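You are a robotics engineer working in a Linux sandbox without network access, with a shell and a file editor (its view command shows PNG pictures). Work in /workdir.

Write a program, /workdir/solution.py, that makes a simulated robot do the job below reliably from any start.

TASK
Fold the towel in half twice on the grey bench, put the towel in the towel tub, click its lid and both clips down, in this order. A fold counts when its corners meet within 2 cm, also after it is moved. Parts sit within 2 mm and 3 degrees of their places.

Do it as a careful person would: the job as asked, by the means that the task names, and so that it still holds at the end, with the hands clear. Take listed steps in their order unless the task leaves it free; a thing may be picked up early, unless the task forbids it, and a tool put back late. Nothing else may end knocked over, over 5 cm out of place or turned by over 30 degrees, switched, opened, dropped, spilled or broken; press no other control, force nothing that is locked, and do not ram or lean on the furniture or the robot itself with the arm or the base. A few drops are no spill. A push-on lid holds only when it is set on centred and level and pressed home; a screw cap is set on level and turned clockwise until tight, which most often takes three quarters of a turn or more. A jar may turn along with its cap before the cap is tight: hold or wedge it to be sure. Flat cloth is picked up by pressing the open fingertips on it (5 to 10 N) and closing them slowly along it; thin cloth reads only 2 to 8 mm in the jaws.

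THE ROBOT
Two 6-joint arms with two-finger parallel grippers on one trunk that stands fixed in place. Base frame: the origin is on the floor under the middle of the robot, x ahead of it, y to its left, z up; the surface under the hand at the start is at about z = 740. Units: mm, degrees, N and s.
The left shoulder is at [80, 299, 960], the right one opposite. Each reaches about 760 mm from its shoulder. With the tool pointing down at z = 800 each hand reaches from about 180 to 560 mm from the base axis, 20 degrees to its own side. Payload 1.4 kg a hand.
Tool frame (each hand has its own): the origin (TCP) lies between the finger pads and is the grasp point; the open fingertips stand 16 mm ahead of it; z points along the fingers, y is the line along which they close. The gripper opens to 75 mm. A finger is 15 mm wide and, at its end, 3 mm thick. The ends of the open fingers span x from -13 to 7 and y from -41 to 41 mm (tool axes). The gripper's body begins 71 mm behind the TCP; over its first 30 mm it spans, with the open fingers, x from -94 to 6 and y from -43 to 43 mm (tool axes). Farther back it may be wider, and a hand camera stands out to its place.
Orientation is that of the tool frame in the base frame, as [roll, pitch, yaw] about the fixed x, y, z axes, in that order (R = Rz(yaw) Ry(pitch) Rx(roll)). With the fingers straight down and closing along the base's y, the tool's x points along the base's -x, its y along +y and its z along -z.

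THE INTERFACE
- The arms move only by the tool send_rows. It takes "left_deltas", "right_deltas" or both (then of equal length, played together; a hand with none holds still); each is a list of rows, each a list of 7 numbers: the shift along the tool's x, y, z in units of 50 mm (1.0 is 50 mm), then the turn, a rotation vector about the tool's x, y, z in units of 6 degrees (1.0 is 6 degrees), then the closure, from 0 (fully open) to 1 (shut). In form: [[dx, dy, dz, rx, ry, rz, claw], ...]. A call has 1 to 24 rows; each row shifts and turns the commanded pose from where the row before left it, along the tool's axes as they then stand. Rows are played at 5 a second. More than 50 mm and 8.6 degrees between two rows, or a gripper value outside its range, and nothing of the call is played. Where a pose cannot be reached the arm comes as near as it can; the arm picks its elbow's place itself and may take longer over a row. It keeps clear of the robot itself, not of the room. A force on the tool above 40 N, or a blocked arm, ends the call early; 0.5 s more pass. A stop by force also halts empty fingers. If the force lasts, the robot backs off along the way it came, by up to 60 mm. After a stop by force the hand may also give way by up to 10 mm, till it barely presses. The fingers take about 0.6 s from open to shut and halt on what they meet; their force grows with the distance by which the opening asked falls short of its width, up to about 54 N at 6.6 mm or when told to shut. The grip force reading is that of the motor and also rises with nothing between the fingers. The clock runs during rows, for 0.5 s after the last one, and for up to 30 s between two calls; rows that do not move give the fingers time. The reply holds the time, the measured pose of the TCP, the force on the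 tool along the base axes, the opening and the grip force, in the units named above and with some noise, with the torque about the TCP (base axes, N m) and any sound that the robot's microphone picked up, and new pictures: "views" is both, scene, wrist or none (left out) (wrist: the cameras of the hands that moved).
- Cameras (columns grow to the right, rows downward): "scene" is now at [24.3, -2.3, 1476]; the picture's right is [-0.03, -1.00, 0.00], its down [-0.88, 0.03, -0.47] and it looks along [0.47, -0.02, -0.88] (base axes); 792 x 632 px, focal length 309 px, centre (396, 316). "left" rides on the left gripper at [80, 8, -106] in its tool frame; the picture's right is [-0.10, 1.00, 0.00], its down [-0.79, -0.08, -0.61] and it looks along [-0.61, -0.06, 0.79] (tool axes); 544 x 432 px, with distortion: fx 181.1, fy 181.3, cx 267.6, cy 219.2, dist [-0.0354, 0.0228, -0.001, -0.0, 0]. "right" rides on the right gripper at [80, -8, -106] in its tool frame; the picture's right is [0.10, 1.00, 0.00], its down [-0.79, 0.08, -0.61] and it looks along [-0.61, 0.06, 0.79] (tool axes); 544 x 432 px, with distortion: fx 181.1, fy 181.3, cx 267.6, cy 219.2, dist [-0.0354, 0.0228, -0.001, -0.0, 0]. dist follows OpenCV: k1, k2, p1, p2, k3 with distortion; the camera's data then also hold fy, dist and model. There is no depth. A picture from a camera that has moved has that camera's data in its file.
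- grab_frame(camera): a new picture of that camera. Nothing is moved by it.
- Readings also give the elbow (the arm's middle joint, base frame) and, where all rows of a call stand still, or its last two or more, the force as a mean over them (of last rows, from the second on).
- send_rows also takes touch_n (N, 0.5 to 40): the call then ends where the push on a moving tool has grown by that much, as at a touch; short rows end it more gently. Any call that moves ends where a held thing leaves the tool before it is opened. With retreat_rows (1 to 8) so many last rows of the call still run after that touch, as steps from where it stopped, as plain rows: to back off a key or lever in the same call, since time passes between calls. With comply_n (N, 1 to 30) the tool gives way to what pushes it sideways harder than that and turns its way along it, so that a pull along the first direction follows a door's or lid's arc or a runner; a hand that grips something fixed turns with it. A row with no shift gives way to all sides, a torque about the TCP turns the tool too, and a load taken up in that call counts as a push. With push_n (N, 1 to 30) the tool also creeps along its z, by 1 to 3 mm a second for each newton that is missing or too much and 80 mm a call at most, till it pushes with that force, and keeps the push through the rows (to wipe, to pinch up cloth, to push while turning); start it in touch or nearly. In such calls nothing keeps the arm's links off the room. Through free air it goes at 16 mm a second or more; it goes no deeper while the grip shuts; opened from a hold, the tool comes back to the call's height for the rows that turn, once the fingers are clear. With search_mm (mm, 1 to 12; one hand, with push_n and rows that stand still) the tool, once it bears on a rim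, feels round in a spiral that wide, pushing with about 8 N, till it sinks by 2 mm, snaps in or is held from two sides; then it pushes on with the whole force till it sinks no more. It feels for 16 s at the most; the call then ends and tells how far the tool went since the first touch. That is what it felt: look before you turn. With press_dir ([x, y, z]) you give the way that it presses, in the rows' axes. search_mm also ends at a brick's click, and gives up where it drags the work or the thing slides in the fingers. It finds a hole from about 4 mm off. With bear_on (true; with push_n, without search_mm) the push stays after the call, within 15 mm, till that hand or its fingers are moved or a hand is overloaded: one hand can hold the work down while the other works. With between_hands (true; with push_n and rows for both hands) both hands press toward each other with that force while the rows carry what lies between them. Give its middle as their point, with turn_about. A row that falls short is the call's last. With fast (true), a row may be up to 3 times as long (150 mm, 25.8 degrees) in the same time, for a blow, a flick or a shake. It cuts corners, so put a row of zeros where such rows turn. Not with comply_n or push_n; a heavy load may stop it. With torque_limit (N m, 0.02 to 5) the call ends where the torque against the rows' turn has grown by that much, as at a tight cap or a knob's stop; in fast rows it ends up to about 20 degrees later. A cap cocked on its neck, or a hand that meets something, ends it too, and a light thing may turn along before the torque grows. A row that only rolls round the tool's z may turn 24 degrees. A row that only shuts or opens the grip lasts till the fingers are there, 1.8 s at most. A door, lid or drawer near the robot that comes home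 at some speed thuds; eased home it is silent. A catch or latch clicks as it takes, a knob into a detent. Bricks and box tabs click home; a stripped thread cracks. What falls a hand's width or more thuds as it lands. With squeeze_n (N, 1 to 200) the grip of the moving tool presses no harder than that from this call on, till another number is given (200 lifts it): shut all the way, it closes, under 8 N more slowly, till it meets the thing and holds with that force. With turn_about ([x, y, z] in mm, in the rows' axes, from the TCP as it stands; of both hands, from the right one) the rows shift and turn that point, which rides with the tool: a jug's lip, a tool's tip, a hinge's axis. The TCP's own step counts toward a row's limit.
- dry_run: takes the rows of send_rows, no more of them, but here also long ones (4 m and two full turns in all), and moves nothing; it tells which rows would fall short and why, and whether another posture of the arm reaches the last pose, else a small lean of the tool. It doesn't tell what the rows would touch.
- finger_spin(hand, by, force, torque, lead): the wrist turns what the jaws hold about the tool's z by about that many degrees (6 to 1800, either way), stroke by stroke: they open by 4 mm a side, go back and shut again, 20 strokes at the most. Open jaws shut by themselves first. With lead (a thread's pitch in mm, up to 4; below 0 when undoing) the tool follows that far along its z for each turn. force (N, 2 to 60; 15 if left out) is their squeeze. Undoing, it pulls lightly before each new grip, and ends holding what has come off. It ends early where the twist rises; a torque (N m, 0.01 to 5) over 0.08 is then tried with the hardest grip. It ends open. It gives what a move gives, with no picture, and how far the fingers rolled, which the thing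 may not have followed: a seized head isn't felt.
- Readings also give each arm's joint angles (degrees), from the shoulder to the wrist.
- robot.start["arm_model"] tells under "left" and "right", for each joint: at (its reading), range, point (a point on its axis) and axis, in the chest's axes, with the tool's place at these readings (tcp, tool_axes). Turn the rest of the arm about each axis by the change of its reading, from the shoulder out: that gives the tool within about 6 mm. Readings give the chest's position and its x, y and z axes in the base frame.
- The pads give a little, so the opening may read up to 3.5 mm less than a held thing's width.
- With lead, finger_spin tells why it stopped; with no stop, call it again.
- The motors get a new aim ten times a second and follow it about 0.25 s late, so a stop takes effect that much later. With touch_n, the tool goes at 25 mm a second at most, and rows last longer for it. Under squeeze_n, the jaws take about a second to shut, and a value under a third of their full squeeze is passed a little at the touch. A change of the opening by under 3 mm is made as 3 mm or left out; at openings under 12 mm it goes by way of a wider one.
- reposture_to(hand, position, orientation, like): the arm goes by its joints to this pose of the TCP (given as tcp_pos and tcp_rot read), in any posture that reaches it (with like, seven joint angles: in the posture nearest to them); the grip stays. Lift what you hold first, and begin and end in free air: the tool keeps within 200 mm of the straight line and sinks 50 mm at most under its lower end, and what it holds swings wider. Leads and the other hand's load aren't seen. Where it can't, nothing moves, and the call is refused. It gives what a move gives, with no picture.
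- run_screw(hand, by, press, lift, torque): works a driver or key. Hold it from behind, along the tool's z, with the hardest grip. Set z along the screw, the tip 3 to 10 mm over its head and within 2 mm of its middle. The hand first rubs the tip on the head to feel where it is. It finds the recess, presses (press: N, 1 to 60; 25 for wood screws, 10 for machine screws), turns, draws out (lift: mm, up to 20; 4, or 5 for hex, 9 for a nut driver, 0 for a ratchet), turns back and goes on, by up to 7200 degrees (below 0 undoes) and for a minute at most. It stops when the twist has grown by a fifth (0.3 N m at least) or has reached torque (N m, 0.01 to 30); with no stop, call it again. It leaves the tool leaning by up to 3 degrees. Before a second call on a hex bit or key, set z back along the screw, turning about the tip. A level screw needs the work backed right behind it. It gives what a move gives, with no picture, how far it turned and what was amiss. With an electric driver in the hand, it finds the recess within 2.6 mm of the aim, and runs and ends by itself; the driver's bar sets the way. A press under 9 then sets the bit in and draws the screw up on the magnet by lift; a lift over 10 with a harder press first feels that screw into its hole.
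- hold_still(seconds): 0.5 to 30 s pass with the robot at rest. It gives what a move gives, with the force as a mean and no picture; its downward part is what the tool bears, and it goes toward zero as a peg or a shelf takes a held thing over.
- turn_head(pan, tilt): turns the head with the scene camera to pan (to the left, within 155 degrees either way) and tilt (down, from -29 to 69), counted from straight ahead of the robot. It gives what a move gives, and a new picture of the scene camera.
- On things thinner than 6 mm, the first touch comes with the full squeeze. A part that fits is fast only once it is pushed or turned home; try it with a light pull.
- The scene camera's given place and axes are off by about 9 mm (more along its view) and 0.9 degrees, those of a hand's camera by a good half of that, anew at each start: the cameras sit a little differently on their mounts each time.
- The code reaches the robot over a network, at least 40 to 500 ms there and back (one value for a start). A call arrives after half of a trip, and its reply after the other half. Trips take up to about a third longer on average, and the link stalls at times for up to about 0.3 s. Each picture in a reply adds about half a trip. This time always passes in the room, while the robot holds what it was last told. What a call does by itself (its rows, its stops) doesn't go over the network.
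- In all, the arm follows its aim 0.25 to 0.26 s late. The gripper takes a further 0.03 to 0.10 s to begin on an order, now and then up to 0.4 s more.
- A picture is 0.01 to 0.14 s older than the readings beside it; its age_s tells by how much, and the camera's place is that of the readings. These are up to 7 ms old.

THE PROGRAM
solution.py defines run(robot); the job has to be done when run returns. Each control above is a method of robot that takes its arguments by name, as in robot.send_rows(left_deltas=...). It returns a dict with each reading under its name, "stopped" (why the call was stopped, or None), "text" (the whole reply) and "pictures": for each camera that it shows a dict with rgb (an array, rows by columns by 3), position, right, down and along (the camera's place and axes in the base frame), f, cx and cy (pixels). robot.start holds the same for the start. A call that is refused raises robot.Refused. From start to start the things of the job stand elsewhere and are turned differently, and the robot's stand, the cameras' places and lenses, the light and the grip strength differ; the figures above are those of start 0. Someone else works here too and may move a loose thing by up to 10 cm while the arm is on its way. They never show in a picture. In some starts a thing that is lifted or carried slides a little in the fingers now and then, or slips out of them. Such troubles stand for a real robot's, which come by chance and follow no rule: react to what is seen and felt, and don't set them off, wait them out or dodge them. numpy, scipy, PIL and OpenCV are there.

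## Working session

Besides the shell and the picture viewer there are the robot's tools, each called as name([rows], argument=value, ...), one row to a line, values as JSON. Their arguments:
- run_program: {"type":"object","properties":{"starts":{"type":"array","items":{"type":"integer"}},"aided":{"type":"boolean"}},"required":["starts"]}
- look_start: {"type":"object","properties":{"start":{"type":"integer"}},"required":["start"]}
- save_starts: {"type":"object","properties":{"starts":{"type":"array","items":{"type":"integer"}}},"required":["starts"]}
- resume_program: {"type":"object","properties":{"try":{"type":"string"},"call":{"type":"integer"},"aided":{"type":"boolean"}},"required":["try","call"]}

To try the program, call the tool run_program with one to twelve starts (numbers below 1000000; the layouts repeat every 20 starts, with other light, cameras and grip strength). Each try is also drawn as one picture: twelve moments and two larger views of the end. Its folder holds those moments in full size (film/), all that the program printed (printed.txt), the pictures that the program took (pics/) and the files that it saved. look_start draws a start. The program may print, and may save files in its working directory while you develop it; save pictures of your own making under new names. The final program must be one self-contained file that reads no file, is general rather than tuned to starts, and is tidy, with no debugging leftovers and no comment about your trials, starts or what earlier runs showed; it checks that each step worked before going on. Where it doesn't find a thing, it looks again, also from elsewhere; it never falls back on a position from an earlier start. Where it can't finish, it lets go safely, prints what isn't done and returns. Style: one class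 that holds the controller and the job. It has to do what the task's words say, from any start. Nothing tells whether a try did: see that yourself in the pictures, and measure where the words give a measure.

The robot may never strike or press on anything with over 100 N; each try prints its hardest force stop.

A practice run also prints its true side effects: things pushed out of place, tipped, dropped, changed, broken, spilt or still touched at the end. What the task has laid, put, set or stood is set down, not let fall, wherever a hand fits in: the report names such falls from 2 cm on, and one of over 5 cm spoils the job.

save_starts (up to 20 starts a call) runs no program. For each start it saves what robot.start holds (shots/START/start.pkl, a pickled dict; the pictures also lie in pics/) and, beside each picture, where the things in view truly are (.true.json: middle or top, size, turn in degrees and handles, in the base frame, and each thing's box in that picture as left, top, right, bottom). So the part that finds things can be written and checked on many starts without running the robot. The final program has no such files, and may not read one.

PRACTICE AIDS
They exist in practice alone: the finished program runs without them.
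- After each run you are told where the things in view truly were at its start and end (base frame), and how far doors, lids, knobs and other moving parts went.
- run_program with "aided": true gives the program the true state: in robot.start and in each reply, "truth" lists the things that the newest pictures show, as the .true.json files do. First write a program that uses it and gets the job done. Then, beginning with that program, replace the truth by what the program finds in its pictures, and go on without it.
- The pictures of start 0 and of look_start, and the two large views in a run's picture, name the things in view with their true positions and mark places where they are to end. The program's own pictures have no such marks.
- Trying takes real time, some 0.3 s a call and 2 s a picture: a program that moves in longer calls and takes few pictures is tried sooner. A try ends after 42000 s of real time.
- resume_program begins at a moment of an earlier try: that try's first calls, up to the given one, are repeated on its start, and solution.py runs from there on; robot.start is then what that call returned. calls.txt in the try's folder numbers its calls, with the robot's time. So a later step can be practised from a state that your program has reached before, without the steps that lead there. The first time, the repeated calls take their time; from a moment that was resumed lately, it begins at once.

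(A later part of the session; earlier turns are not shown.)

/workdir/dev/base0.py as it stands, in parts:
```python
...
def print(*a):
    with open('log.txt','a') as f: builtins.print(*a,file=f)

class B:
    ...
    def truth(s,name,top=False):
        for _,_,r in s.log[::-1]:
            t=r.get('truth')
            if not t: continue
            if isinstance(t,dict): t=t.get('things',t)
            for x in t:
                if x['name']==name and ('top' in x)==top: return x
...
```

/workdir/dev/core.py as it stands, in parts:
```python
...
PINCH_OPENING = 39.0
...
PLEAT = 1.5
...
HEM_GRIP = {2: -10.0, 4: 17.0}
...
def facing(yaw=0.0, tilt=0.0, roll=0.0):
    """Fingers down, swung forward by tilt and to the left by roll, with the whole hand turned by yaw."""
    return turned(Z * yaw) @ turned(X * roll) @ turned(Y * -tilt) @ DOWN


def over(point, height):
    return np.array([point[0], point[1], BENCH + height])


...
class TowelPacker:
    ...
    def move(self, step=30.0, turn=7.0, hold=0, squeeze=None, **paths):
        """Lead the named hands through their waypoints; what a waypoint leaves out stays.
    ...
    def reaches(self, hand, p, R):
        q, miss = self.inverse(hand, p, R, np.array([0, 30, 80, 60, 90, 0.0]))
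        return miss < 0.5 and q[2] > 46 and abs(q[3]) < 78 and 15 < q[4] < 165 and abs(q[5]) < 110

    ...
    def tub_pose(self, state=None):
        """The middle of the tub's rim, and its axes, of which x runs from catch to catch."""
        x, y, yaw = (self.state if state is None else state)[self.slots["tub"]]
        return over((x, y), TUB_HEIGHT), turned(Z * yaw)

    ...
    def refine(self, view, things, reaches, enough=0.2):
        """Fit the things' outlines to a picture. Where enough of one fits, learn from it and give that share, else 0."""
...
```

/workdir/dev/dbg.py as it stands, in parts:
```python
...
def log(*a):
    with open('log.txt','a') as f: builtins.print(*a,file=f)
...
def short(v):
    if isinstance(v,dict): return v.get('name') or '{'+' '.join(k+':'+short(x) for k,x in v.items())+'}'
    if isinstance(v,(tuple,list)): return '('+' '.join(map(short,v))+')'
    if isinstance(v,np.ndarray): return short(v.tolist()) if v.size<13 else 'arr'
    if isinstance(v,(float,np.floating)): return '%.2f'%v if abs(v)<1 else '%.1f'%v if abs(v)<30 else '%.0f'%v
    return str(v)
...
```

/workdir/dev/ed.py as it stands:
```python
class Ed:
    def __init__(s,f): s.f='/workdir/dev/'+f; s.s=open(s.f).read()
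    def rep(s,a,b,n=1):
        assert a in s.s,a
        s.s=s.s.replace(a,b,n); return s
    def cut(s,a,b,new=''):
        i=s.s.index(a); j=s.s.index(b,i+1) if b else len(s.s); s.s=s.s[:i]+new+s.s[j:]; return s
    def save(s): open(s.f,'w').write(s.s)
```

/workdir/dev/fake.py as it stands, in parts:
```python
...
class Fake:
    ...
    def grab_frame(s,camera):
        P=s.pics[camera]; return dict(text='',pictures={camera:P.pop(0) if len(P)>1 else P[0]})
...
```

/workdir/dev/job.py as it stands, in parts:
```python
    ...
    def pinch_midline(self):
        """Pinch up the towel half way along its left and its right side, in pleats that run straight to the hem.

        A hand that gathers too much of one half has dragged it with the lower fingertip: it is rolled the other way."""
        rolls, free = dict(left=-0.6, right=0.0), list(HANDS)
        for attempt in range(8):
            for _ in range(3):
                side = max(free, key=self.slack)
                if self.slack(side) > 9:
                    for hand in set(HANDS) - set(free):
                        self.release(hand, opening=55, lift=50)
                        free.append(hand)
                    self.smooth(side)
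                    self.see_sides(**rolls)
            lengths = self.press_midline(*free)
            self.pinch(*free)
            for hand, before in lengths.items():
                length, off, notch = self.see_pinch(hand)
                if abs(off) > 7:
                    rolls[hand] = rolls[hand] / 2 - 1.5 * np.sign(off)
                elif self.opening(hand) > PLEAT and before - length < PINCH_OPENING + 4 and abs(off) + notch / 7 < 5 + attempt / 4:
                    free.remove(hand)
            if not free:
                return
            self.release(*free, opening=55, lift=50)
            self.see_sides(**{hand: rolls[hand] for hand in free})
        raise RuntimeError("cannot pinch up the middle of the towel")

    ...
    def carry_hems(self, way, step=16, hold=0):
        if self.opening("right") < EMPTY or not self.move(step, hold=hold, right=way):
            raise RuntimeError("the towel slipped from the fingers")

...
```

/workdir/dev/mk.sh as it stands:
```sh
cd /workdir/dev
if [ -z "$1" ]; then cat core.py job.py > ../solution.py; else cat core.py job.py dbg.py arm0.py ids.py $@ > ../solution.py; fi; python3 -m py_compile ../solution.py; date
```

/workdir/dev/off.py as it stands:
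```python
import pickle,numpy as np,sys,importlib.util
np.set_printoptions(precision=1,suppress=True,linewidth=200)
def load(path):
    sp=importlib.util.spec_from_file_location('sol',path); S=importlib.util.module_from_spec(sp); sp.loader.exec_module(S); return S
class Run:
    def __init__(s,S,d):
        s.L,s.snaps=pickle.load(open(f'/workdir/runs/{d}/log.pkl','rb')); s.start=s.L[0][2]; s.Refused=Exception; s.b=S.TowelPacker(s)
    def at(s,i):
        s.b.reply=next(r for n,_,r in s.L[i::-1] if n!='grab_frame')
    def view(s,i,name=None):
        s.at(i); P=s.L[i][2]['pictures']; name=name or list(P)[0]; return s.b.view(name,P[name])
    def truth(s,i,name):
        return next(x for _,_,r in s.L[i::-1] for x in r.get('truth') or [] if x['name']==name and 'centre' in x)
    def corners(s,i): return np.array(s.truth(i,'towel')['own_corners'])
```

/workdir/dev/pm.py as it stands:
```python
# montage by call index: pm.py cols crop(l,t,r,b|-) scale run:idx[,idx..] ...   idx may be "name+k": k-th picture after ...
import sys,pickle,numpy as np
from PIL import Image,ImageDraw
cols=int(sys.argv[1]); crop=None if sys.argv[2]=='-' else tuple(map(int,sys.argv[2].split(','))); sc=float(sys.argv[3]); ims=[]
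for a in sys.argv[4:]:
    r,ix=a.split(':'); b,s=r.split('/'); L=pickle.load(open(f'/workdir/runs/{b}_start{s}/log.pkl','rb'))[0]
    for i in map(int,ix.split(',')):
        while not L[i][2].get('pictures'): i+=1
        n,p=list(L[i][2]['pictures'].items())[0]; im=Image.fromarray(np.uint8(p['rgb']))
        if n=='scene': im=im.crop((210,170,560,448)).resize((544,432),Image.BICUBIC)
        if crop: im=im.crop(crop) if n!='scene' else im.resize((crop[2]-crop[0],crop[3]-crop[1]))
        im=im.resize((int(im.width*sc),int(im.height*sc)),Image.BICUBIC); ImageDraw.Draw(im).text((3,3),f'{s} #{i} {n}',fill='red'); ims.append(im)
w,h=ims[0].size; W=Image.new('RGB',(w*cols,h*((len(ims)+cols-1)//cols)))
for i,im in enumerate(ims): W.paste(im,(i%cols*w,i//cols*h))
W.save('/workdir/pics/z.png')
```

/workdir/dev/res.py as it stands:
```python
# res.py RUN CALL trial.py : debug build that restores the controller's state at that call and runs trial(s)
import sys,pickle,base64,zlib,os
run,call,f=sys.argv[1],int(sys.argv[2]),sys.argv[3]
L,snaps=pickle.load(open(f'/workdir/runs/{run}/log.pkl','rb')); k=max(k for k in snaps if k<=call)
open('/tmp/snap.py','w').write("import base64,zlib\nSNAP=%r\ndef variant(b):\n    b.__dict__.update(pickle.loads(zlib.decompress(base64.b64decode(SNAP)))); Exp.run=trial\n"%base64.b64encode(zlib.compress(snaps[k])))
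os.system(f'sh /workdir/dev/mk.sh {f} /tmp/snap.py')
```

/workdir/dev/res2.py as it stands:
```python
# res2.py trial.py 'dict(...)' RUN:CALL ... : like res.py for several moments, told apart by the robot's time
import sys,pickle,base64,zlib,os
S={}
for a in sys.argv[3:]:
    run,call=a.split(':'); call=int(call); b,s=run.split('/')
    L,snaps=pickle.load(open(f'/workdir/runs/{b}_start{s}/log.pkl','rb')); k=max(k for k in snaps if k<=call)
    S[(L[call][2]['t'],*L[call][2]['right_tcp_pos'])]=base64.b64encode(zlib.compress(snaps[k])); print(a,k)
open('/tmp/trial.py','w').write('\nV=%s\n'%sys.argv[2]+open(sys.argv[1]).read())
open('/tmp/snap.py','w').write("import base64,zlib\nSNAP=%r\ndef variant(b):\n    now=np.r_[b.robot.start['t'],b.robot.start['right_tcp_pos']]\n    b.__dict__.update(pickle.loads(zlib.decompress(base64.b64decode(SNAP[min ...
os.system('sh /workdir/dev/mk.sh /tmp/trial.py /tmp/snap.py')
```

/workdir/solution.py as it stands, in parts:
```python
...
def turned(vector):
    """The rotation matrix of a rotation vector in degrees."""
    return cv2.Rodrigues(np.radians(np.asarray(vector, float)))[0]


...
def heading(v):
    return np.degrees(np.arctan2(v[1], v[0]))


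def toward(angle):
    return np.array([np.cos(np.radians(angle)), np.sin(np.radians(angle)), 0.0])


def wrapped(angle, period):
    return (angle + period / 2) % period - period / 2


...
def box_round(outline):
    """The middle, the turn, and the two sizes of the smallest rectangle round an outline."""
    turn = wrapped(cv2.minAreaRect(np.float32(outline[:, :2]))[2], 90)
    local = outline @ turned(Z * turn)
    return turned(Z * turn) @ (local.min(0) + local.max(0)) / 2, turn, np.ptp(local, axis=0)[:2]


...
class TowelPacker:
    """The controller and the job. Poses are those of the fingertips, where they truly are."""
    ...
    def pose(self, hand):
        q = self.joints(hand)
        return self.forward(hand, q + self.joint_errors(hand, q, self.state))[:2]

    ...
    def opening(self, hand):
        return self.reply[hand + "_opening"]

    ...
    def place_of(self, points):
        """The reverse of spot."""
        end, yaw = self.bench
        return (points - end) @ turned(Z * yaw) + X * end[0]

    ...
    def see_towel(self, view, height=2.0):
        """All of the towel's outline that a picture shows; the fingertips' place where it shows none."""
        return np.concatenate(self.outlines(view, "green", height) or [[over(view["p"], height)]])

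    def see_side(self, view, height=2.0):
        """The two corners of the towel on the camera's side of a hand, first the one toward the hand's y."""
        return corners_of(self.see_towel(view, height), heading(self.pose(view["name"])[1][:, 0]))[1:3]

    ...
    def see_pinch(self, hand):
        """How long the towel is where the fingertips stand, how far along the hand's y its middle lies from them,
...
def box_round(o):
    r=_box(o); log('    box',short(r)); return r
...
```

```bash
cd /workdir/dev; python3 pm.py 2 - 1.3 048/202:16,18,25,32; cat p2.py; python3 p2.py 042 | tail -60
```

```text
# every pinch attempt: class by hand
import sys,re,glob,numpy as np,collections
rows=[]
for d in sorted(glob.glob('/workdir/runs/0[2-9]?_start*')):
    try: txt=open(d+'/log.txt').read()
    except Exception: continue
    b=int(d.split('/')[-1][:3]); last={}; n=0; after=0
    if b<int(sys.argv[1]) or ' park ' not in txt[:40]: continue
    for l in txt.split('\n'):
        m=re.match(r'#(\d+) t\d+ r\d+ pinch +l.* r\(',l)
        if m: n+=1; after=2; call=int(m[1])
        m=re.match(r' +see_pinch \((\w+) \((\S+) (\S+) ([^)]+)\) ([^)]+)\)',l)
        if m:
            h=m[1]; u,v,notch,o=map(float,m.groups()[1:]); sd=1 if h=='left' else -1
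            ln,off=(u,v+sd*{'left':4.3,'right':1.3}[h]*(b==35)) if b>=35 else (u+v,(u-v)/2)
            if after:
                after-=1
                c='empty' if o<1.5 else 'gather' if ln<last[h][0]-43 else 'off' if abs(off)>5.5 else 'notch' if notch>14 else 'ok'
                rows.append(dict(h=h,n=n,c=c,ln0=last[h][0],off0=last[h][1],no0=last[h][2],ln=ln,off=off,notch=notch,o=o,d=d.split('/')[-1],call=call,b=b))
            last[h]=ln,off,notch
if __name__=='__main__':
  for h in('left','right'):
    for first in(1,0): print(h,first,dict(collections.Counter(r['c'] for r in rows if r['h']==h and (r['n']==1)==first and r['b']!=35)))
  for r in sorted(rows,key=lambda r:(r['h'],r['c'])):
    if r['n']==1 and r['c']!='ok' and r['b']!=35: print('{h} {c} before {ln0:.0f} {off0:.1f} {no0:.1f} after {ln:.0f} {off:.1f} {notch:.0f} o{o} {d} {call}'.format(**r))
  for h in('left','right'): print(h,'ok',np.percentile([[r[k] for k in('ln0','off0','no0','ln','off','notch')] for r in rows if r['h']==h and r['n']==1 and r['c']=='ok' and r['b']!=35],[10,50,90],axis=0).round(1).T.tolist())
left 1 {'ok': 26, 'notch': 7, 'empty': 2, 'gather': 1}
left 0 {'ok': 12, 'notch': 3, 'empty': 5, 'off': 2}
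right 1 {'ok': 32, 'gather': 1, 'empty': 3}
right 0 {'ok': 16, 'empty': 3, 'notch': 3}
left empty before 291 -0.9 3.5 after 287 13.1 -5 o0.0 042_start168 17
left empty before 299 -1.1 4.9 after 290 -13.0 5 o0.0 048_start209 19
left gather before 292 0.8 2.8 after 220 10.6 24 o1.8 042_start172 17
left notch before 287 0.2 3.8 after 251 -1.7 20 o2.0 042_start163 18
left notch before 292 0.2 2.8 after 256 -1.3 24 o1.8 042_start171 19
left notch before 288 -1.2 -4.0 after 249 -3.6 23 o1.9 042_start177 17
left notch before 298 0.7 3.3 after 260 -1.4 17 o1.9 047_start187 17
left notch before 299 0.8 4.5 after 261 -0.7 28 o2.1 048_start202 17
left notch before 293 0.5 5.3 after 261 0.5 24 o2.0 048_start203 18
left notch before 298 1.1 4.7 after 261 1.1 14 o1.8 048_start205 21
right empty before 297 0.5 2.6 after 265 -18.4 8 o1.2 042_start171 19
right empty before 295 -0.0 3.4 after 245 -12.5 21 o1.3 047_start182 17
right empty before 294 0.3 3.4 after 286 -12.0 -3 o0.0 048_start203 18
right gather before 282 0.4 1.0 after 228 -6.9 29 o1.8 042_start166 21
left ok [[292.5, 298.0, 299.0], [-0.9, -0.2, 0.8], [2.5, 3.7, 5.2], [253.5, 261.0, 264.0], [-1.8, -0.3, 0.8], [4.2, 9.6, 11.0]]
right ok [[293.0, 295.0, 296.0], [-0.7, 0.2, 0.9], [1.5, 3.1, 3.8], [258.0, 259.5, 261.9], [-1.8, -0.4, 0.4], [4.1, 6.8, 9.3]]
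```

View /workdir/pics/z.png

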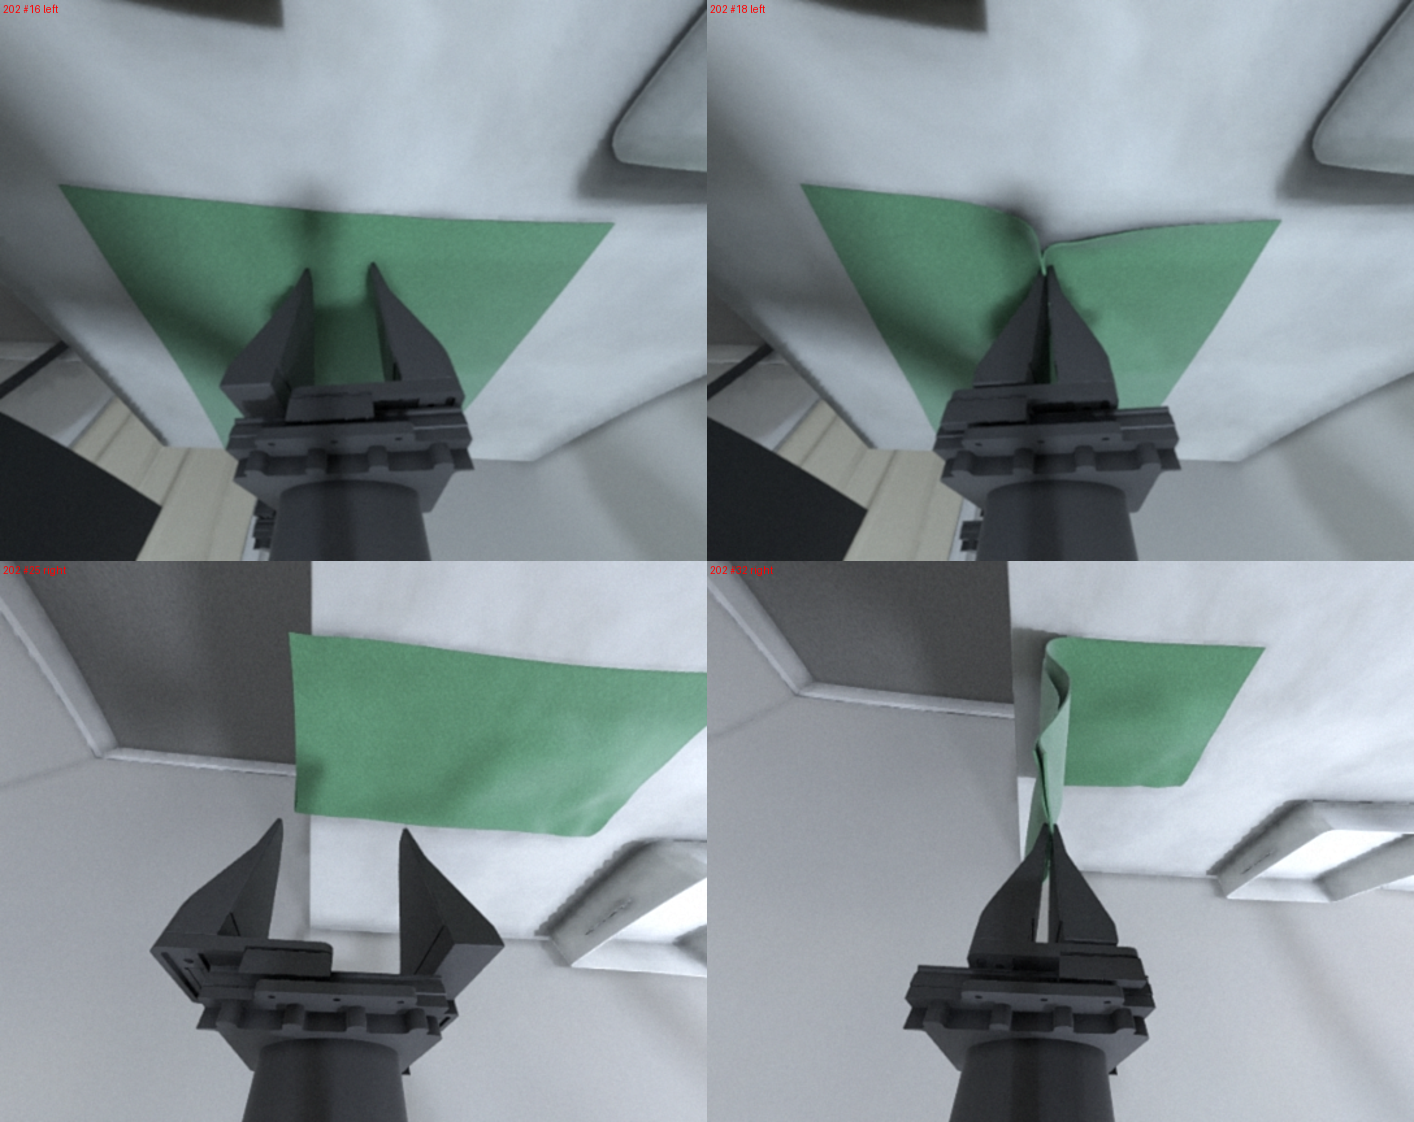

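```bash
cd /workdir/dev; cat > p3.py <<'E'
# accepted pinch against the first fold's corner distance
import sys,re,glob,numpy as np
R=[]
for d in sorted(glob.glob('/workdir/runs/0[3-9]?_start*')):
    try: txt=open(d+'/log.txt').read()
    except Exception: continue
    b=int(d.split('/')[-1][:3])
    if b<int(sys.argv[1]) or ' park ' not in txt[:40]: continue
    last={}; F=[]
    for l in txt.split('\n'):
        m=re.match(r' +see_pinch \((\w+) \((\S+) (\S+) ([^)]+)\) ([^)]+)\)',l)
        if m: last[m[1]]=tuple(map(float,m.groups()[1:]))
        m=re.match(r'#\d+ t\d+ r\d+ first_fold .*\| d (\d+) (\d+)',l)
        if m: F.append((int(m[1]),int(m[2])))
    if len(F)>=3:
        for h,k in(('right',0),('left',1)): R.append((h,*last[h],F[0][k],F[-1][k],d.split('/')[-1]))
for h in('left','right'):
    print(h,'notch/off -> hanging, laid:',' | '.join('%.0f/%.1f>%d,%d'%(r[3],r[2],r[5],r[6])+(' '+r[7][9:] if r[6]>10 else '') for r in sorted(R,key=lambda r:r[3]) if r[0]==h))
E
python3 p3.py 35; for s in 203 205 209; do grep -E "see_pinch|pinch  |first_fold|drag_towel" ../runs/048_start$s/log.txt | cut -c1-170; echo; done
```

```text
left notch/off -> hanging, laid: -14/-1.5>9,7 | -9/-1.7>10,6 | 1/-0.6>15,8 | 2/-3.3>16,7 | 5/-2.3>7,5 | 6/-2.2>17,7 | 7/-1.4>4,5 | 7/-0.3>10,6 | 7/-0.3>13,6 | 7/0.2>14,7 | 7/0.7>20,7 | 8/-0.7>7,5 | 8/-2.4>9,6 | 8/-2.9>8,3 | 8/-4.7>17,7 | 8/-2.1>20,5 | 8/-3.2>2,10 | 8/-2.7>15,9 | 9/0.1>14,6 | 9/-4.5>17,10 | 9/0.7>19,7 | 9/-0.1>24,7 | 9/-0.1>10,6 | 9/-2.8>7,7 | 10/-0.9>13,5 | 10/1.6>20,7 | 10/-0.5>13,7 | 10/0.9>13,6 | 10/0.8>13,7 | 10/0.2>7,9 | 10/0.5>12,7 | 10/-0.9>22,7 | 11/-0.9>21,6 | 11/-1.3>3,7 | 11/-4.7>56,36 141 | 11/-1.4>16,13 199 | 11/-2.0>3,5 | 11/-2.7>5,6 | 12/-1.5>4,8 | 12/0.4>13,7 | 12/1.7>42,13 158 | 12/2.9>18,6 | 14/1.1>13,10 | 17/-1.4>43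,8 | 24/0.5>92,14 203 | 28/-0.7>117,89 202
right notch/off -> hanging, laid: 2/4.4>7,6 | 2/2.0>6,6 | 2/2.8>10,8 | 3/-1.8>10,7 | 3/3.2>10,7 | 4/1.6>17,6 | 4/1.4>15,8 | 4/0.0>7,5 | 4/-0.4>8,5 | 4/0.1>9,5 | 5/-1.5>12,7 | 5/-0.5>19,5 | 5/-0.6>9,8 | 6/2.3>7,7 | 6/-1.0>7,5 | 6/3.0>8,9 | 6/0.6>21,8 | 6/-1.4>6,6 | 6/2.3>6,9 | 6/2.3>12,9 | 6/-0.4>12,5 | 6/-1.8>7,6 | 6/-1.9>7,8 | 6/-0.2>7,7 | 6/3.3>7,6 | 7/2.0>8,10 | 7/-0.4>11,10 | 7/-0.3>7,9 | 7/-1.2>6,7 | 7/-0.9>6,9 | 7/0.6>19,7 | 7/1.0>7,7 | 7/0.6>9,8 | 7/-0.5>16,6 | 8/-0.9>7,7 | 8/-0.2>13,5 | 8/-0.2>7,6 | 8/-1.2>10,7 | 8/-0.1>10,9 | 8/0.0>22,7 | 9/-1.1>8,8 | 10/-0.4>19,9 | 10/-0.1>19,5 | 11/0.4>5,6 | 12/1.0>10,5 | 14/2.2>9,6
#6 t17 r13 drag_towel  l(437 61 109) e3 o39.4 r(346 -227 70) e1 o74.9 | 
#7 t22 r23 drag_towel  r(294 -227 30) e1 o74.9 | d 296 295 357 352 x463 c0(266 -391 743) c3(272 -34 741) top 748
#8 t24 r24 drag_towel  r(462 -341 72) e2 o74.9 | 
    see_pinch (left (294 -2.5 1.7) 39)
    see_pinch (right (294 2.0 3.6) 39)
    see_pinch (left (293 0.46 5.3) 39)
    see_pinch (right (294 0.34 3.4) 39)
#18 t41 r67 pinch  l(410 -70 1.4) e3 o2.0 r(410 -344 1.6) e4 o0.0 | d 290 255 358 357 x451 c0(277 -387 744) c3(290 -29.0 741) top 760
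    see_pinch (left (261 0.50 24.4) 2.0)
    see_pinch (right (286 -12.0 -3.4) 0.00)
    see_pinch (right (287 1.2 -5.6) 39)
#26 t56 r113 pinch  r(410 -337 1.4) e2 o2.0 | d 261 256 357 357 x442 c0(274 -384 744) c3(291 -27.0 741) top 760
    see_pinch (right (261 2.8 1.9) 2.0)
#28 t62 r131 first_fold  l(291 -103 152) e3 o2.0 r(297 -370 154) e2 o2.0 | d 10 92 339 356 x354 c0(287 -416 759) c3(247 -79 767) top 907
#29 t66 r144 first_fold  l(464 -102 9.2) e2 o2.0 r(468 -369 9.7) e2 o2.0 | d 8 17 357 357 x363 c0(328 -420 743) c3(340 -63 741) top 761
#30 t69 r150 first_fold  l(493 -100 57) e3 o30.0 r(497 -369 56) e4 o30.0 | d 8 14 358 357 x363 c0(327 -420 743) c3(343 -62 741) top 762

#6 t17 r14 drag_towel  l(391 229 109) e2 o38.0 r(514 -124 73) e3 o75.1 | 
#7 t21 r21 drag_towel  r(547 -128 26.5) e5 o75.1 | d 296 296 353 358 x464 c0(277 -219 743) c3(288 134 741) top 745
#8 t23 r22 drag_towel  r(399 -184 68) e6 o75.1 | 
    see_pinch (left (298 3.1 4.8) 38)
    see_pinch (right (295 -0.01 3.8) 39)
    see_pinch (left (299 -1.8 4.7) 38)
    see_pinch (left (298 -1.8 4.7) 38)
    see_pinch (left (298 1.1 4.7) 38)
#21 t49 r91 pinch  l(435 90 0.23) e2 o1.8 r(426 -186 2.7) e2 o2.0 | d 256 254 357 359 x442 c0(300 -220 744) c3(308 137 741) top 761
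    see_pinch (left (261 1.1 14.3) 1.8)
    see_pinch (right (258 -0.14 8.4) 2.0)
#24 t54 r113 first_fold  l(300 47 152) e3 o1.8 r(297 -228 156) e2 o2.0 | d 10 13 352 353 x356 c0(300 -263 762) c3(300 89 754) top 908
#25 t59 r128 first_fold  l(475 41 11.4) e5 o1.8 r(469 -232 11.5) e4 o2.0 | d 9 11 358 358 x360 c0(340 -271 743) c3(340 87 741) top 765
#26 t62 r134 first_fold  l(501 44 56) e5 o29.9 r(497 -233 56) e4 o29.9 | d 9 10 357 358 x359 c0(337 -270 743) c3(340 87 741) top 756

#6 t17 r15 drag_towel  l(458 235 109) e3 o37.8 r(369 -51 70) e2 o74.9 | 
#7 t22 r25 drag_towel  r(294 -50 28.8) e2 o74.9 | d 296 295 357 351 x463 c0(256 -211 743) c3(273 146 741) top 748
#8 t24 r26 drag_towel  r(479 -170 74) e3 o74.9 | 
    see_pinch (left (298 -2.2 4.9) 38)
    see_pinch (right (295 2.3 3.8) 39)
    see_pinch (left (299 -1.1 4.9) 38)
    see_pinch (right (295 1.1 3.9) 39)
#19 t47 r92 pinch  l(426 101 0.05) e6 o0.0 r(412 -172 2.1) e4 o2.0 | d 259 289 358 357 x451 c0(272 -219 744) c3(267 139 741) top 756
    see_pinch (left (290 -13.0 4.7) 0.00)
    see_pinch (right (263 0.42 10.9) 2.0)
    see_pinch (left (295 0.96 -4.1) 39)
#27 t65 r154 pinch  l(430 97 -0.08) e3 o2.0 | d 260 254 354 357 x439 c0(272 -202 744) c3(305 151 741) top 757
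    see_pinch (left (261 2.9 11.7) 2.0)
#29 t71 r173 first_fold  l(291 49 152) e3 o2.0 r(296 -222 153) e2 o2.0 | d 5 18 355 351 x355 c0(276 -258 759) c3(289 97 753) top 907
#30 t75 r188 first_fold  l(462 49 8.5) e4 o2.0 r(466 -216 8.3) e3 o2.0 | d 5 6 356 356 x357 c0(319 -257 744) c3(329 99 742) top 761
#31 t78 r193 first_fold  l(492 50 54) e7 o30.0 r(496 -217 54) e6 o30.0 | d 6 6 356 356 x357 c0(318 -257 745) c3(329 99 742) top 755
```

```bash
cd /workdir/dev; cat > p4.py <<'E'
# geometry at the last press against the pinch's outcome
import sys,re,glob,pickle,numpy as np
from off import *
S=load('/workdir/solution.py'); rows=[]
for d in sorted(glob.glob('/workdir/runs/0[3-9]?_start*')):
    b=int(d.split('/')[-1][:3])
    if b<int(sys.argv[1]) or not glob.glob(d+'/log.pkl'): continue
    txt=open(d+'/log.txt').read()
    if ' park ' not in txt[:40]: continue
    R=Run(S,d.split('/')[-1]); L=R.L; B=R.b
    P=[int(m) for m in re.findall(r'#(\d+) t\d+ r\d+ press ',txt)]
    for n,(k,line) in enumerate(re.findall(r'#(\d+) t\d+ r\d+ pinch (.*)',txt)):
        k=int(k)
        for h in('left','right'):
            if ' %s('%h[0] not in line.split('|')[0]: continue
            pics=[i for i,(nm,kw,r) in enumerate(L) if nm=='grab_frame' and kw['camera']==h]
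            i0=max(i for i in pics if i<k); i1=min(i for i in pics if i>k); out=[]
            for i in(i0,i1):
                B.__dict__.update(pickle.loads(R.snaps[max(j for j in R.snaps if j<=i)])); v=R.view(i); B.view=lambda n,v=v:v
                r=S.TowelPacker.see_pinch(B,h); tip,Rr=B.pose(h); c=B.see_side(v,tip[2]-741); del B.view
                al=S.heading(c[0]-c[1]); out.append((*r,(c.mean(0)-tip)@S.toward(al+90),S.wrapped(S.heading(Rr[:,1])-al,180),tip[2]-740,*(Rr[2,:2]*57.3)))
            rows.append((h,n,d.split('/')[-1],*out,L[i1][2].get(h+'_opening') or B.opening(h)))
pickle.dump(rows,open('/tmp/p4.pkl','wb'))
for h in('left','right'):
    print(h,'| before: len off notch inset skew z pitch roll | after len off notch')
    for r in sorted([r for r in rows if r[0]==h],key=lambda r:r[4][2]): print(r[1],r[2][:3]+r[2][9:],' '.join('%5.1f'%x for x in r[3]),'|',' '.join('%5.1f'%x for x in r[4][:3]),r[5])
E
python3 p4.py 42
```

```text
left | before: len off notch inset skew z pitch roll | after len off notch
0 048217 293.6   0.6  -4.1  39.0   5.4   2.9 -14.6  -0.7 | 258.8  -0.6   0.7 2.0
0 047197 294.5  -0.9  -4.5  39.1   5.9   1.9 -15.0  -0.5 | 260.0  -3.3   1.5 1.9
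0 048209 298.5  -1.1   4.9  39.2  10.0   0.1  -0.3   0.2 | 289.7 -13.0   4.7 0.0
0 048208 298.5  -0.7   3.7  41.4   8.5   2.5  -0.3  -0.5 | 260.7   0.2   7.1 1.9
0 048200 299.0   0.1   3.3  40.8   8.3   0.7  -0.3  -0.5 | 261.6   0.7   7.2 1.8
0 042160 299.4   0.4   4.6  42.9   9.1   1.2  -0.4  -0.2 | 261.0   1.4   8.1 2.0
0 042165 298.2   0.5   4.8  42.3   8.7   2.0  -0.2  -0.1 | 260.4   1.5   8.3 1.7
0 047186 299.4   0.2   4.5  42.6   8.8   0.3  -0.5  -0.6 | 264.0   0.1   8.7 2.0
0 047194 298.6  -0.3   3.2  40.5   9.5   1.5  -3.3  -0.4 | 260.8   0.7   8.9 2.0
0 047190 297.1  -1.0   3.7  40.5   8.5   2.7  -6.1  -0.3 | 260.8  -0.1   9.1 1.8
0 048212 298.3  -0.5   3.7  40.0   8.3   3.0  -0.3  -0.7 | 261.4  -0.9   9.6 2.0
0 042161 298.6   0.4   4.1  42.8   9.4   0.0  -0.5  -0.3 | 261.8   0.8   9.7 1.8
0 047169 298.7  -0.6   5.2  37.8   9.9   1.1  -0.2  -0.1 | 264.4   1.6   9.7 1.9
0 047178 299.0  -0.4   5.4  38.9   9.3   1.3  -0.1   0.5 | 264.1   0.9  10.0 1.9
0 048201 299.1   0.3   4.1  42.8   8.9  -0.1  -0.5  -0.9 | 262.5   0.8  10.0 1.9
0 048219 297.3   0.9   4.0  38.7   9.3   2.0  -2.7  -0.4 | 262.4   0.2  10.2 2.0
0 047196 299.2  -0.8   5.5  42.3   9.3   1.4  -0.6  -0.6 | 261.2  -0.9  10.4 2.0
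0 047184 298.4   0.8   4.8  41.2   9.0   2.4  -3.2  -0.3 | 261.3  -0.9  10.6 2.0
0 048215 293.2   0.1   5.1  38.2   9.5   2.5 -14.6  -0.2 | 258.1  -1.3  10.7 1.9
0 047199 298.5  -0.9   3.5  42.0   8.6   0.9  -3.2  -0.8 | 263.5  -1.4  10.8 1.9
0 048211 298.1  -0.8   5.2  37.3   9.6  -0.3  -3.1  -0.5 | 262.7  -1.5  11.5 1.9
0 047193 298.6   0.3   4.6  41.5   9.0   2.5  -0.3  -0.6 | 261.4   0.4  11.6 1.9
1 048209 295.1   1.0  -4.1  40.1  12.0   0.1  -0.5   0.6 | 260.9   2.9  11.7 2.0
0 048205 298.2   1.1   4.7  40.1   8.9   0.0  -0.2  -0.8 | 261.3   1.1  14.3 1.8
0 047187 297.5   0.7   3.3  42.8   9.4   1.8  -3.3  -0.6 | 260.1  -1.4  16.9 1.9
0 048203 292.7   0.5   5.3  38.8   9.9   1.2 -14.5  -0.1 | 260.7   0.5  24.4 2.0
0 048202 299.0   0.8   4.5  42.7   9.3  -0.9  -0.1  -1.1 | 260.8  -0.7  27.6 2.1
right | before: len off notch inset skew z pitch roll | after len off notch
0 048203 294.0   0.3   3.4  40.3   9.5   1.8  -0.3  -0.1 | 286.1 -12.0  -3.4 0.0
1 048203 286.7   1.2  -5.6  37.6  11.7   1.3  -0.3   1.3 | 260.7   2.8   1.9 2.0
0 048208 293.6  -0.7   2.2  41.0   9.3   1.9  -0.4   0.2 | 261.4  -1.5   4.6 1.9
0 047190 293.3   0.3   3.5  41.6   9.8   2.0  -0.8   0.0 | 260.8  -1.0   5.5 2.0
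0 042160 294.3   0.6   2.9  41.7  10.5   3.2  -0.4  -0.1 | 260.7   0.7   5.6 2.0
0 048200 295.1  -0.2   2.7  40.7   9.8   2.3  -0.3   0.2 | 261.1  -1.4   5.7 1.8
0 047187 293.3  -1.0   2.2  38.9  11.4   2.3  -0.1  -0.0 | 258.8  -0.4   5.9 1.9
0 047199 295.9  -0.2   4.0  41.4  10.7   1.7  -0.4   0.0 | 259.1  -1.8   6.0 1.9
0 042165 293.7   0.9   3.0  41.1  10.0   2.2  -0.3  -0.1 | 259.5   0.5   6.2 2.0
0 047194 293.2  -0.9   2.5  40.4  11.1   2.0  -0.5  -0.1 | 260.7  -0.2   6.4 2.0
0 048211 294.5   0.2   3.7  38.9   9.2   3.0  -0.1   0.2 | 259.2  -0.4   6.7 1.9
0 048212 295.2  -0.0   3.7  40.8   8.5   1.4  -0.4   0.0 | 261.8  -0.3   6.8 2.0
0 047193 294.5   0.5   3.4  41.5   9.8   1.9  -0.2   0.1 | 261.4  -0.9   6.9 1.9
0 047178 294.3  -0.2   3.8  38.5   7.8   2.8  -0.1  -0.4 | 259.4  -1.2   6.9 1.9
0 048217 293.3   0.7   3.0  41.4  10.0   1.5  -0.5   0.0 | 261.0   1.0   7.0 2.0
0 047169 293.7   0.6   3.6  37.8   8.8   3.0   0.1  -0.3 | 259.1   0.5   7.3 1.9
0 048215 294.4   1.1   3.2  38.4   8.8   2.6   0.0  -0.3 | 261.9  -0.5   7.4 1.9
0 048201 295.5  -1.1   3.3  42.0  10.8   2.2  -0.5   0.1 | 259.4  -0.9   7.5 1.9
0 047186 293.4  -0.0   3.0  41.0  10.3   3.1  -0.5  -0.0 | 260.2  -0.2   7.6 2.0
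0 048202 296.0   0.2   3.7  38.2  10.9   2.4  -0.1  -0.1 | 259.1  -0.2   7.7 1.8
0 042161 294.5   1.0   3.0  40.0  11.3   2.1  -0.3  -0.2 | 260.7   1.5   8.3 1.8
0 048205 294.9  -0.0   3.8  41.2  10.8   2.5  -0.4  -0.1 | 258.3  -0.1   8.4 2.0
0 048219 294.8   0.6   4.0  40.2  10.9   1.7  -0.2  -0.2 | 258.3   0.0   8.4 2.0
0 047197 294.1   0.9   3.1  41.7  10.3   2.6  -0.3  -0.6 | 260.7  -1.1   9.1 1.9
0 047196 295.8  -0.5   3.3  39.0  11.1   1.1  -0.4   0.1 | 258.2  -0.4   9.6 2.0
0 047184 294.2   0.2   3.3  40.1  10.9   1.7  -0.4   0.1 | 257.9  -0.1  10.0 1.8
0 048209 295.2   1.1   3.9  37.0   8.4   2.3   0.1   0.1 | 263.1   0.4  10.9 2.0
```

```bash
cd /workdir/dev; cat > n7.py <<'E'
# second fold: flap's reach beyond the fingertips in both landings and after the release
import sys,re,glob,pickle,numpy as np
from off import *
S=load('/workdir/solution.py'); A=[]
for b in sys.argv[1:]:
  for d in sorted(glob.glob(f'/workdir/runs/{b}_start*'),key=lambda d:int(d.split('start')[1])):
    if not glob.glob(d+"/log.pkl"): continue
    s=int(d.split("start")[1]); R=Run(S,d.split('/')[-1]); L=R.L; txt=open(d+'/log.txt').read(); B=R.b
    def I(n): return [int(m) for m in re.findall(r'#(\d+) t\d+ r\d+ %s '%n,txt)]
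    ks=I('second_fold')
    if len(ks)<5 or s==202: continue
    B.__dict__.update(pickle.loads(R.snaps[ks[0]])); R.at(ks[0])
    ol=B.place_of(B.see_towel(R.view(ks[0]+1))); middle,turn,size=S.box_round(ol[ol[:,1]>ol[:,1].max()-80]); F=S.turned(S.Z*turn)
    T=[];C=[];seen=[];aim=[]
    for k in ks[1:5]:
        B.__dict__.update(pickle.loads(R.snaps[k])); R.at(k); T.append((B.place_of(B.pose('right')[0])-middle)@F); aim.append((B.place_of(B.aim['right']['p'])-middle)@F); C.append((B.place_of(R.corners(k))-middle)@F)
        if k in ks[1:3]: ol=(B.place_of(B.see_towel(R.view(k+1),4))-middle)@F; seen.append(ol[np.abs(ol[:,0]+68)<30,1].max())
    fl=[c[:2,1].mean() for c in C]; lo=[c[2:,1].mean() for c in C]
    r=[aim[2][1]-aim[0][1]+18,T[0][1]-aim[0][1],T[2][1]-aim[2][1],seen[0]-fl[0],seen[1]-lo[1],fl[0]-T[0][1],fl[2]-T[2][1],fl[3]-T[2][1],lo[3]-lo[1],fl[3]-lo[3],T[2][2],C[2][:2,2].mean()]
    A.append(r); print(b,s,' '.join('%6.1f'%x for x in r))
print('         shift   lag1   lag2 seenFl seenLo reach1 reach2  freed lomove    out    tipz   flz')
A=np.array(A); print('mean   ',' '.join('%6.1f'%x for x in A.mean(0))); print('sd     ',' '.join('%6.1f'%x for x in A.std(0)))
E
python3 n7.py 047 048
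```

```text
047 169    1.4    1.3    0.9    7.5    6.2    4.1    5.6    9.2    7.5   -8.0   12.2    9.0
047 178    5.4    0.5   -0.2   -0.8   -0.9    9.5   10.4   13.9    5.0   -5.5   13.0   10.0
047 184    0.0   -1.3   -2.0   -2.1   -2.0   13.6   14.2   14.2    0.5   -4.5   11.1    9.5
047 186   -4.2   -1.3   -0.7   -0.1   -1.4   12.7   12.9   13.9    0.5   -4.0   12.5    8.5
047 187    0.0   -1.5   -2.6   -0.4   -2.3   12.3   14.4   18.4    4.5   -5.5    7.6    7.5
047 190    6.0   -2.4   -1.2   -0.8   -1.2   11.9   12.2   14.2    3.5   -4.4   10.7    7.0
047 193    1.1   -2.0   -1.8   -1.8   -2.7   20.1   22.3   26.4    4.0   -2.5   11.0   10.5
047 194   -5.8   -1.2   -0.9   -0.2   -0.0   12.6   13.6   16.6    1.5   -1.0   10.4    8.5
047 196    0.7   -0.5   -0.9   -3.1   -3.3   15.1   16.2   21.7    4.5   -2.5    9.4   11.0
047 197    1.6    0.4    0.9   -4.9   -4.2   22.7   23.6   31.6    4.0    2.1   11.3   21.0
047 199    4.6   -1.7   -0.6   -2.5   -2.4   20.0   22.9   22.4    2.0   -2.5   12.9    6.5
048 200   -1.0   -1.0   -0.6   -1.3   -1.2   12.6   14.7   16.7    1.0   -3.5   11.5    9.5
048 201  -10.2   -1.3   -0.3    0.6   -0.1   20.4   24.1   26.5    0.5   -1.0   12.9   14.0
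048 203   -6.3   -1.3   -0.7   10.1    7.3   15.8   19.1   23.6    1.5   -3.0   12.8   19.5
048 205    0.7   -3.6   -2.5   -1.7   -1.9   13.8   16.0   22.9    9.0   -5.9   10.6   10.0
048 208   -2.4   -0.4    0.7    1.5    1.1   17.8   23.5   25.6    3.0   -1.5   11.0    7.0
048 209   -0.5    0.9    0.4    4.5    3.0    8.6   11.1   19.1    7.0   -5.5   10.3    9.0
048 211   -6.4   -2.3   -0.7    3.1    2.2    9.1   11.9   19.0    7.0   -3.5   10.4   10.0
048 212   -8.3    0.4    0.8   -7.6   -8.3   28.9   32.8   33.7   -0.5   -2.0   13.3   11.5
048 215   -1.0   -0.8   -0.9   -3.2   -4.8   16.4   20.1   23.6    4.0   -5.5    9.0   10.0
048 217   -2.6   -1.8   -0.4   -0.0   -1.1   23.4   26.6   27.5    0.5   -3.0   13.3   14.0
048 219   -0.1   -1.3    0.4    2.6    1.5    9.7   10.6   13.1    5.0   -8.0    9.7    7.0
         shift   lag1   lag2 seenFl seenLo reach1 reach2  freed lomove    out    tipz   flz
mean      -1.2   -1.0   -0.6   -0.0   -0.8   15.1   17.2   20.6    3.4   -3.7   11.2   10.5
sd         4.2    1.2    1.0    3.8    3.4    5.7    6.4    6.3    2.6    2.3    1.5    3.7
```

```bash
cd /workdir/dev; cp job.py job_048.py; cp core.py core_048.py; python3 - <<'E'
from ed import Ed
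e=Ed('job.py')
e.rep('''                elif self.opening(hand) > PLEAT and before - length < PINCH_OPENING + 4 and abs(off) + notch / 7 < 5 + attempt / 4:
                    free.remove(hand)
''','''                elif self.opening(hand) > PLEAT and before - length < PINCH_OPENING + 4:
                    if abs(off) < 4 + attempt / 4 and notch < 15 + attempt:
                        free.remove(hand)
''').save()
E
for s in 200 205 211 203 217 208; do grep -E "^#.* lay_packet" ../runs/048_start$s/log.txt | cut -c1-100; done
cat > t_l1.py <<'E'

from scipy.spatial.distance import pdist
def trial(s):
    def at(along, height, roll=0):
        rim, R = s.tub_pose()
        yaw = wrapped(heading(R[:, 1]) - 45, 180) + 45
        p = over(rim + toward(yaw - 90) * along + toward(yaw) * (HEM_GRIP[4] - 5), height)
        choices = [facing(yaw, s.hem_tilt, -angle) for angle in np.arange(roll, roll+50, 5)]
        k=next((k for k,R in enumerate(choices) if s.reaches("right", p, R)), -1)
        if k: print('reach',along,height,roll,k)
        return dict(p=p, R=choices[max(k,0)])
    def tell(tag):
        s.robot.grab_frame(camera='right'); t=s.robot.truth['towel']; rim,R=s.tub_pose(); F=turned(Z*(wrapped(heading(R[:, 1]) - 45, 180) + 45)); o=over(rim,0)
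        c=(np.array(t['own_corners'])-o)@F; print(tag,'tip',short((s.pose('right')[0]-o)@F),'x',short(c[:,0]),'y',short(c[:,1]),'z',short(c[:,2]),'top %d'%(t['top_z']-740),'out %.1f spread %.0f'%((c[0]+c[1]-c[2]-c[3])[1]/2,pdist(c).max()))
    s.refine(s.view("scene"), ("tub",), (3, 2, 1.5), 0.35)
    drape, end = s.drape, 105 - s.drape
    for part in eval(V['path'],dict(d=drape,e=end)):
        s.carry_hems([at(*w) for w in part],14); tell('held')
    s.move(12, right=[dict(opening=16), dict(opening=30), {}, at(end - 8, 30, 20), at(end - 14, 60, 20), at(end - 14, 100, 20)]); tell('free')
    s.robot.grab_frame(camera='scene')
E
```

```text
#65 t158 r356 lay_packet  r(397 -118 244) e2 o4.8 | d 5 7 4 11 x10 c0(452 -116 996) c3(454 -120 996)
#69 t166 r386 lay_packet  r(397 -12.9 22.1) e9 o4.8 | d 5 13 8 20 x16 c0(448 4.0 771) c3(453 -2.0 76
#71 t170 r398 lay_packet  r(396 -0.11 97) e5 o29.8 | d 5 6 11 13 x12 c0(454 22.0 750) c3(454 11.0 75
#71 t176 r392 lay_packet  r(448 -51 244) e3 o4.9 | d 10 10 5 13 x15 c0(442 9.0 996) c3(445 13.0 999)
#75 t184 r419 lay_packet  r(345 -47 19.1) e8 o4.9 | d 12 9 4 10 x16 c0(336 12.0 771) c3(336 16.0 772
#77 t188 r430 lay_packet  r(324 -51 96) e5 o29.9 | d 16 7 5 19 x21 c0(320 14.0 749) c3(324 18.0 749)
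#67 t175 r390 lay_packet  r(455 -76 241) e1 o4.9 | d 6 9 7 13 x12 c0(439 -25.0 994) c3(445 -21.0 993
#71 t184 r422 lay_packet  r(354 -76 19.6) e10 o4.9 | d 14 17 7 30 x21 c0(329 -27.0 769) c3(335 -22.0
#73 t188 r433 lay_packet  r(333 -80 97) e4 o29.7 | d 7 6 11 14 x15 c0(314 -25.0 748) c3(325 -22.0 74
#83 t198 r447 lay_packet  r(418 -177 241) e2 o4.7 | d 12 15 10 24 x18 c0(471 -175 1006) c3(475 -183 
#87 t206 r473 lay_packet  r(415 -76 20.6) e9 o5.1 | d 12 15 15 25 x21 c0(462 -55 771) c3(472 -67 770
#89 t210 r484 lay_packet  r(415 -59 98) e5 o30.0 | d 6 14 18 15 x19 c0(467 -39 749) c3(471 -57 750) 
#66 t150 r354 lay_packet  r(406 -193 243) e3 o4.6 | d 4 7 6 13 x10 c0(462 -182 995) c3(465 -187 993)
#70 t158 r390 lay_packet  r(411 -86 20.7) e9 o4.8 | d 9 18 11 28 x22 c0(461 -63 763) c3(468 -72 761)
#72 t162 r401 lay_packet  r(410 -73 98) e5 o29.7 | d 5 7 13 12 x14 c0(464 -53 750) c3(471 -64 749) t
#65 t159 r365 lay_packet  r(436 -55 235) e5 o4.6 | d 6 10 9 16 x14 c0(423 -6.0 993) c3(429 0.00 990)
#69 t167 r392 lay_packet  r(338 -51 18.5) e9 o5.0 | d 7 8 7 11 x13 c0(321 -7.0 774) c3(323 -1.0 771)
#71 t170 r403 lay_packet  r(318 -56 96) e4 o29.8 | d 7 5 13 14 x14 c0(293 -7.0 749) c3(306 -5.0 748)
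```

```bash
cd /workdir/dev; python3 res2.py t_l1.py 'dict(path="[[(53,d+42,45),(90,d+18,45)],[(88,d+6,45),(35,d-30,45),(e+40,80,42),(e+11,40,36)],[(e+4,24,28),(e,13,20)]]")' 048/200:65 048/205:71 048/211:67 048/203:83 048/217:66 048/208:65
```

```text
Traceback (most recent call last):
  File "/workdir/dev/res2.py", line 7, in <module>
    S[(L[call][2]['t'],*L[call][2]['right_tcp_pos'])]=base64.b64encode(zlib.compress(snaps[k])); print(a,k)
       ~~~~~~~~~~^^^^^
KeyError: 't'
```

resume_program(try="048_start200", call=65, aided=true)

```text
start 200: the program ran to its end; ended at 159 s after 0 calls; force stops 0; side effects: hand towel is still touched; picture: runs/049_start200/film.png
truly, at the start (base frame, mm): towel middle [389.0, -105.0, 742.0], its own corners [[247.0, -282.0, 743.0], [527.0, -281.0, 741.0], [538.0, 70.0, 741.0], [243.0, 71.0, 741.0]], 95% lying open; grey bench top [469.0, 350.0, 740.0], turned -90.0 degrees; towel tub top [608.0, 284.0, 744.0], turned -103.0 degrees; towel tub middle [608.0, 284.0, 769.0], turned -103.0 degrees; blue tub lid middle [340.0, 230.0, 758.0], turned 95.0 degrees; right tub clip middle [328.0, 362.0, 754.0], turned to 99.8 degrees (shut 0.0, open 100.0); left tub clip middle [352.0, 98.0, 754.0], turned to 99.8 degrees (shut 0.0, open 100.0); crumpled t-shirt middle [372.0, 545.0, 770.0], its own corners (two of the hem, then the upper outer ends) [[295.0, 565.0, 742.0], [361.0, 516.0, 744.0], [360.0, 459.0, 741.0], [317.0, 634.0, 741.0]], the middle of its top edge [471.0, 520.0, 749.0], 18% lying open
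truly, at the end (base frame, mm): towel middle [381.0, -120.0, 911.0], its own corners [[452.0, -116.0, 996.0], [450.0, -111.0, 996.0], [448.0, -121.0, 994.0], [454.0, -119.0, 996.0]], 6% lying open; grey bench top [469.0, 350.0, 740.0], turned -90.0 degrees; towel tub top [385.0, -65.0, 744.0], turned -90.0 degrees; towel tub middle [385.0, -65.0, 769.0], turned -90.0 degrees; blue tub lid middle [340.0, 230.0, 758.0], turned 95.0 degrees; crumpled t-shirt middle [372.0, 545.0, 770.0], its own corners (two of the hem, then the upper outer ends) [[295.0, 565.0, 742.0], [361.0, 516.0, 744.0], [360.0, 459.0, 741.0], [317.0, 634.0, 741.0]], the middle of its top edge [471.0, 520.0, 749.0], 18% lying open; right tub clip middle [328.0, 362.0, 754.0], turned to 99.8 degrees (shut 0.0, open 100.0); left tub clip middle [352.0, 98.0, 754.0], turned to 99.8 degrees (shut 0.0, open 100.0); folded orange t-shirt middle [372.0, 835.0, 771.0], turned -89.0 degrees; folded orange t-shirt middle [381.0, 828.0, 750.0], turned -91.0 degrees
truly, parts that move: right tub clip turns from 0 (shut) to 100 (open) degrees: 99.8 at the start, 99.8 to 99.8 on the way, 99.8 at the end; left tub clip turns from 0 (shut) to 100 (open) degrees: 99.8 at the start, 99.8 to 99.8 on the way, 99.8 at the end
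CRASH KeyError('left')
```

```bash
cd /workdir/dev; sed -i 's/k=max(k for k in snaps if k<=call)/k=max(k for k in snaps if k<=call+(L[call+1][0]=="grab_frame"))/' res2.py; python3 res2.py t_l1.py 'dict(path="[[(53,d+42,45),(90,d+18,45)],[(88,d+6,45),(35,d-30,45),(e+40,80,42),(e+11,40,36)],[(e+4,24,28),(e,13,20)]]")' 048/200:64 048/205:70 048/211:66 048/203:82 048/217:65 048/208:64
```

```text
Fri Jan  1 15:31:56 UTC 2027
048/200:64 65
048/205:70 71
048/211:66 67
048/203:82 83
048/217:65 66
048/208:64 65
```

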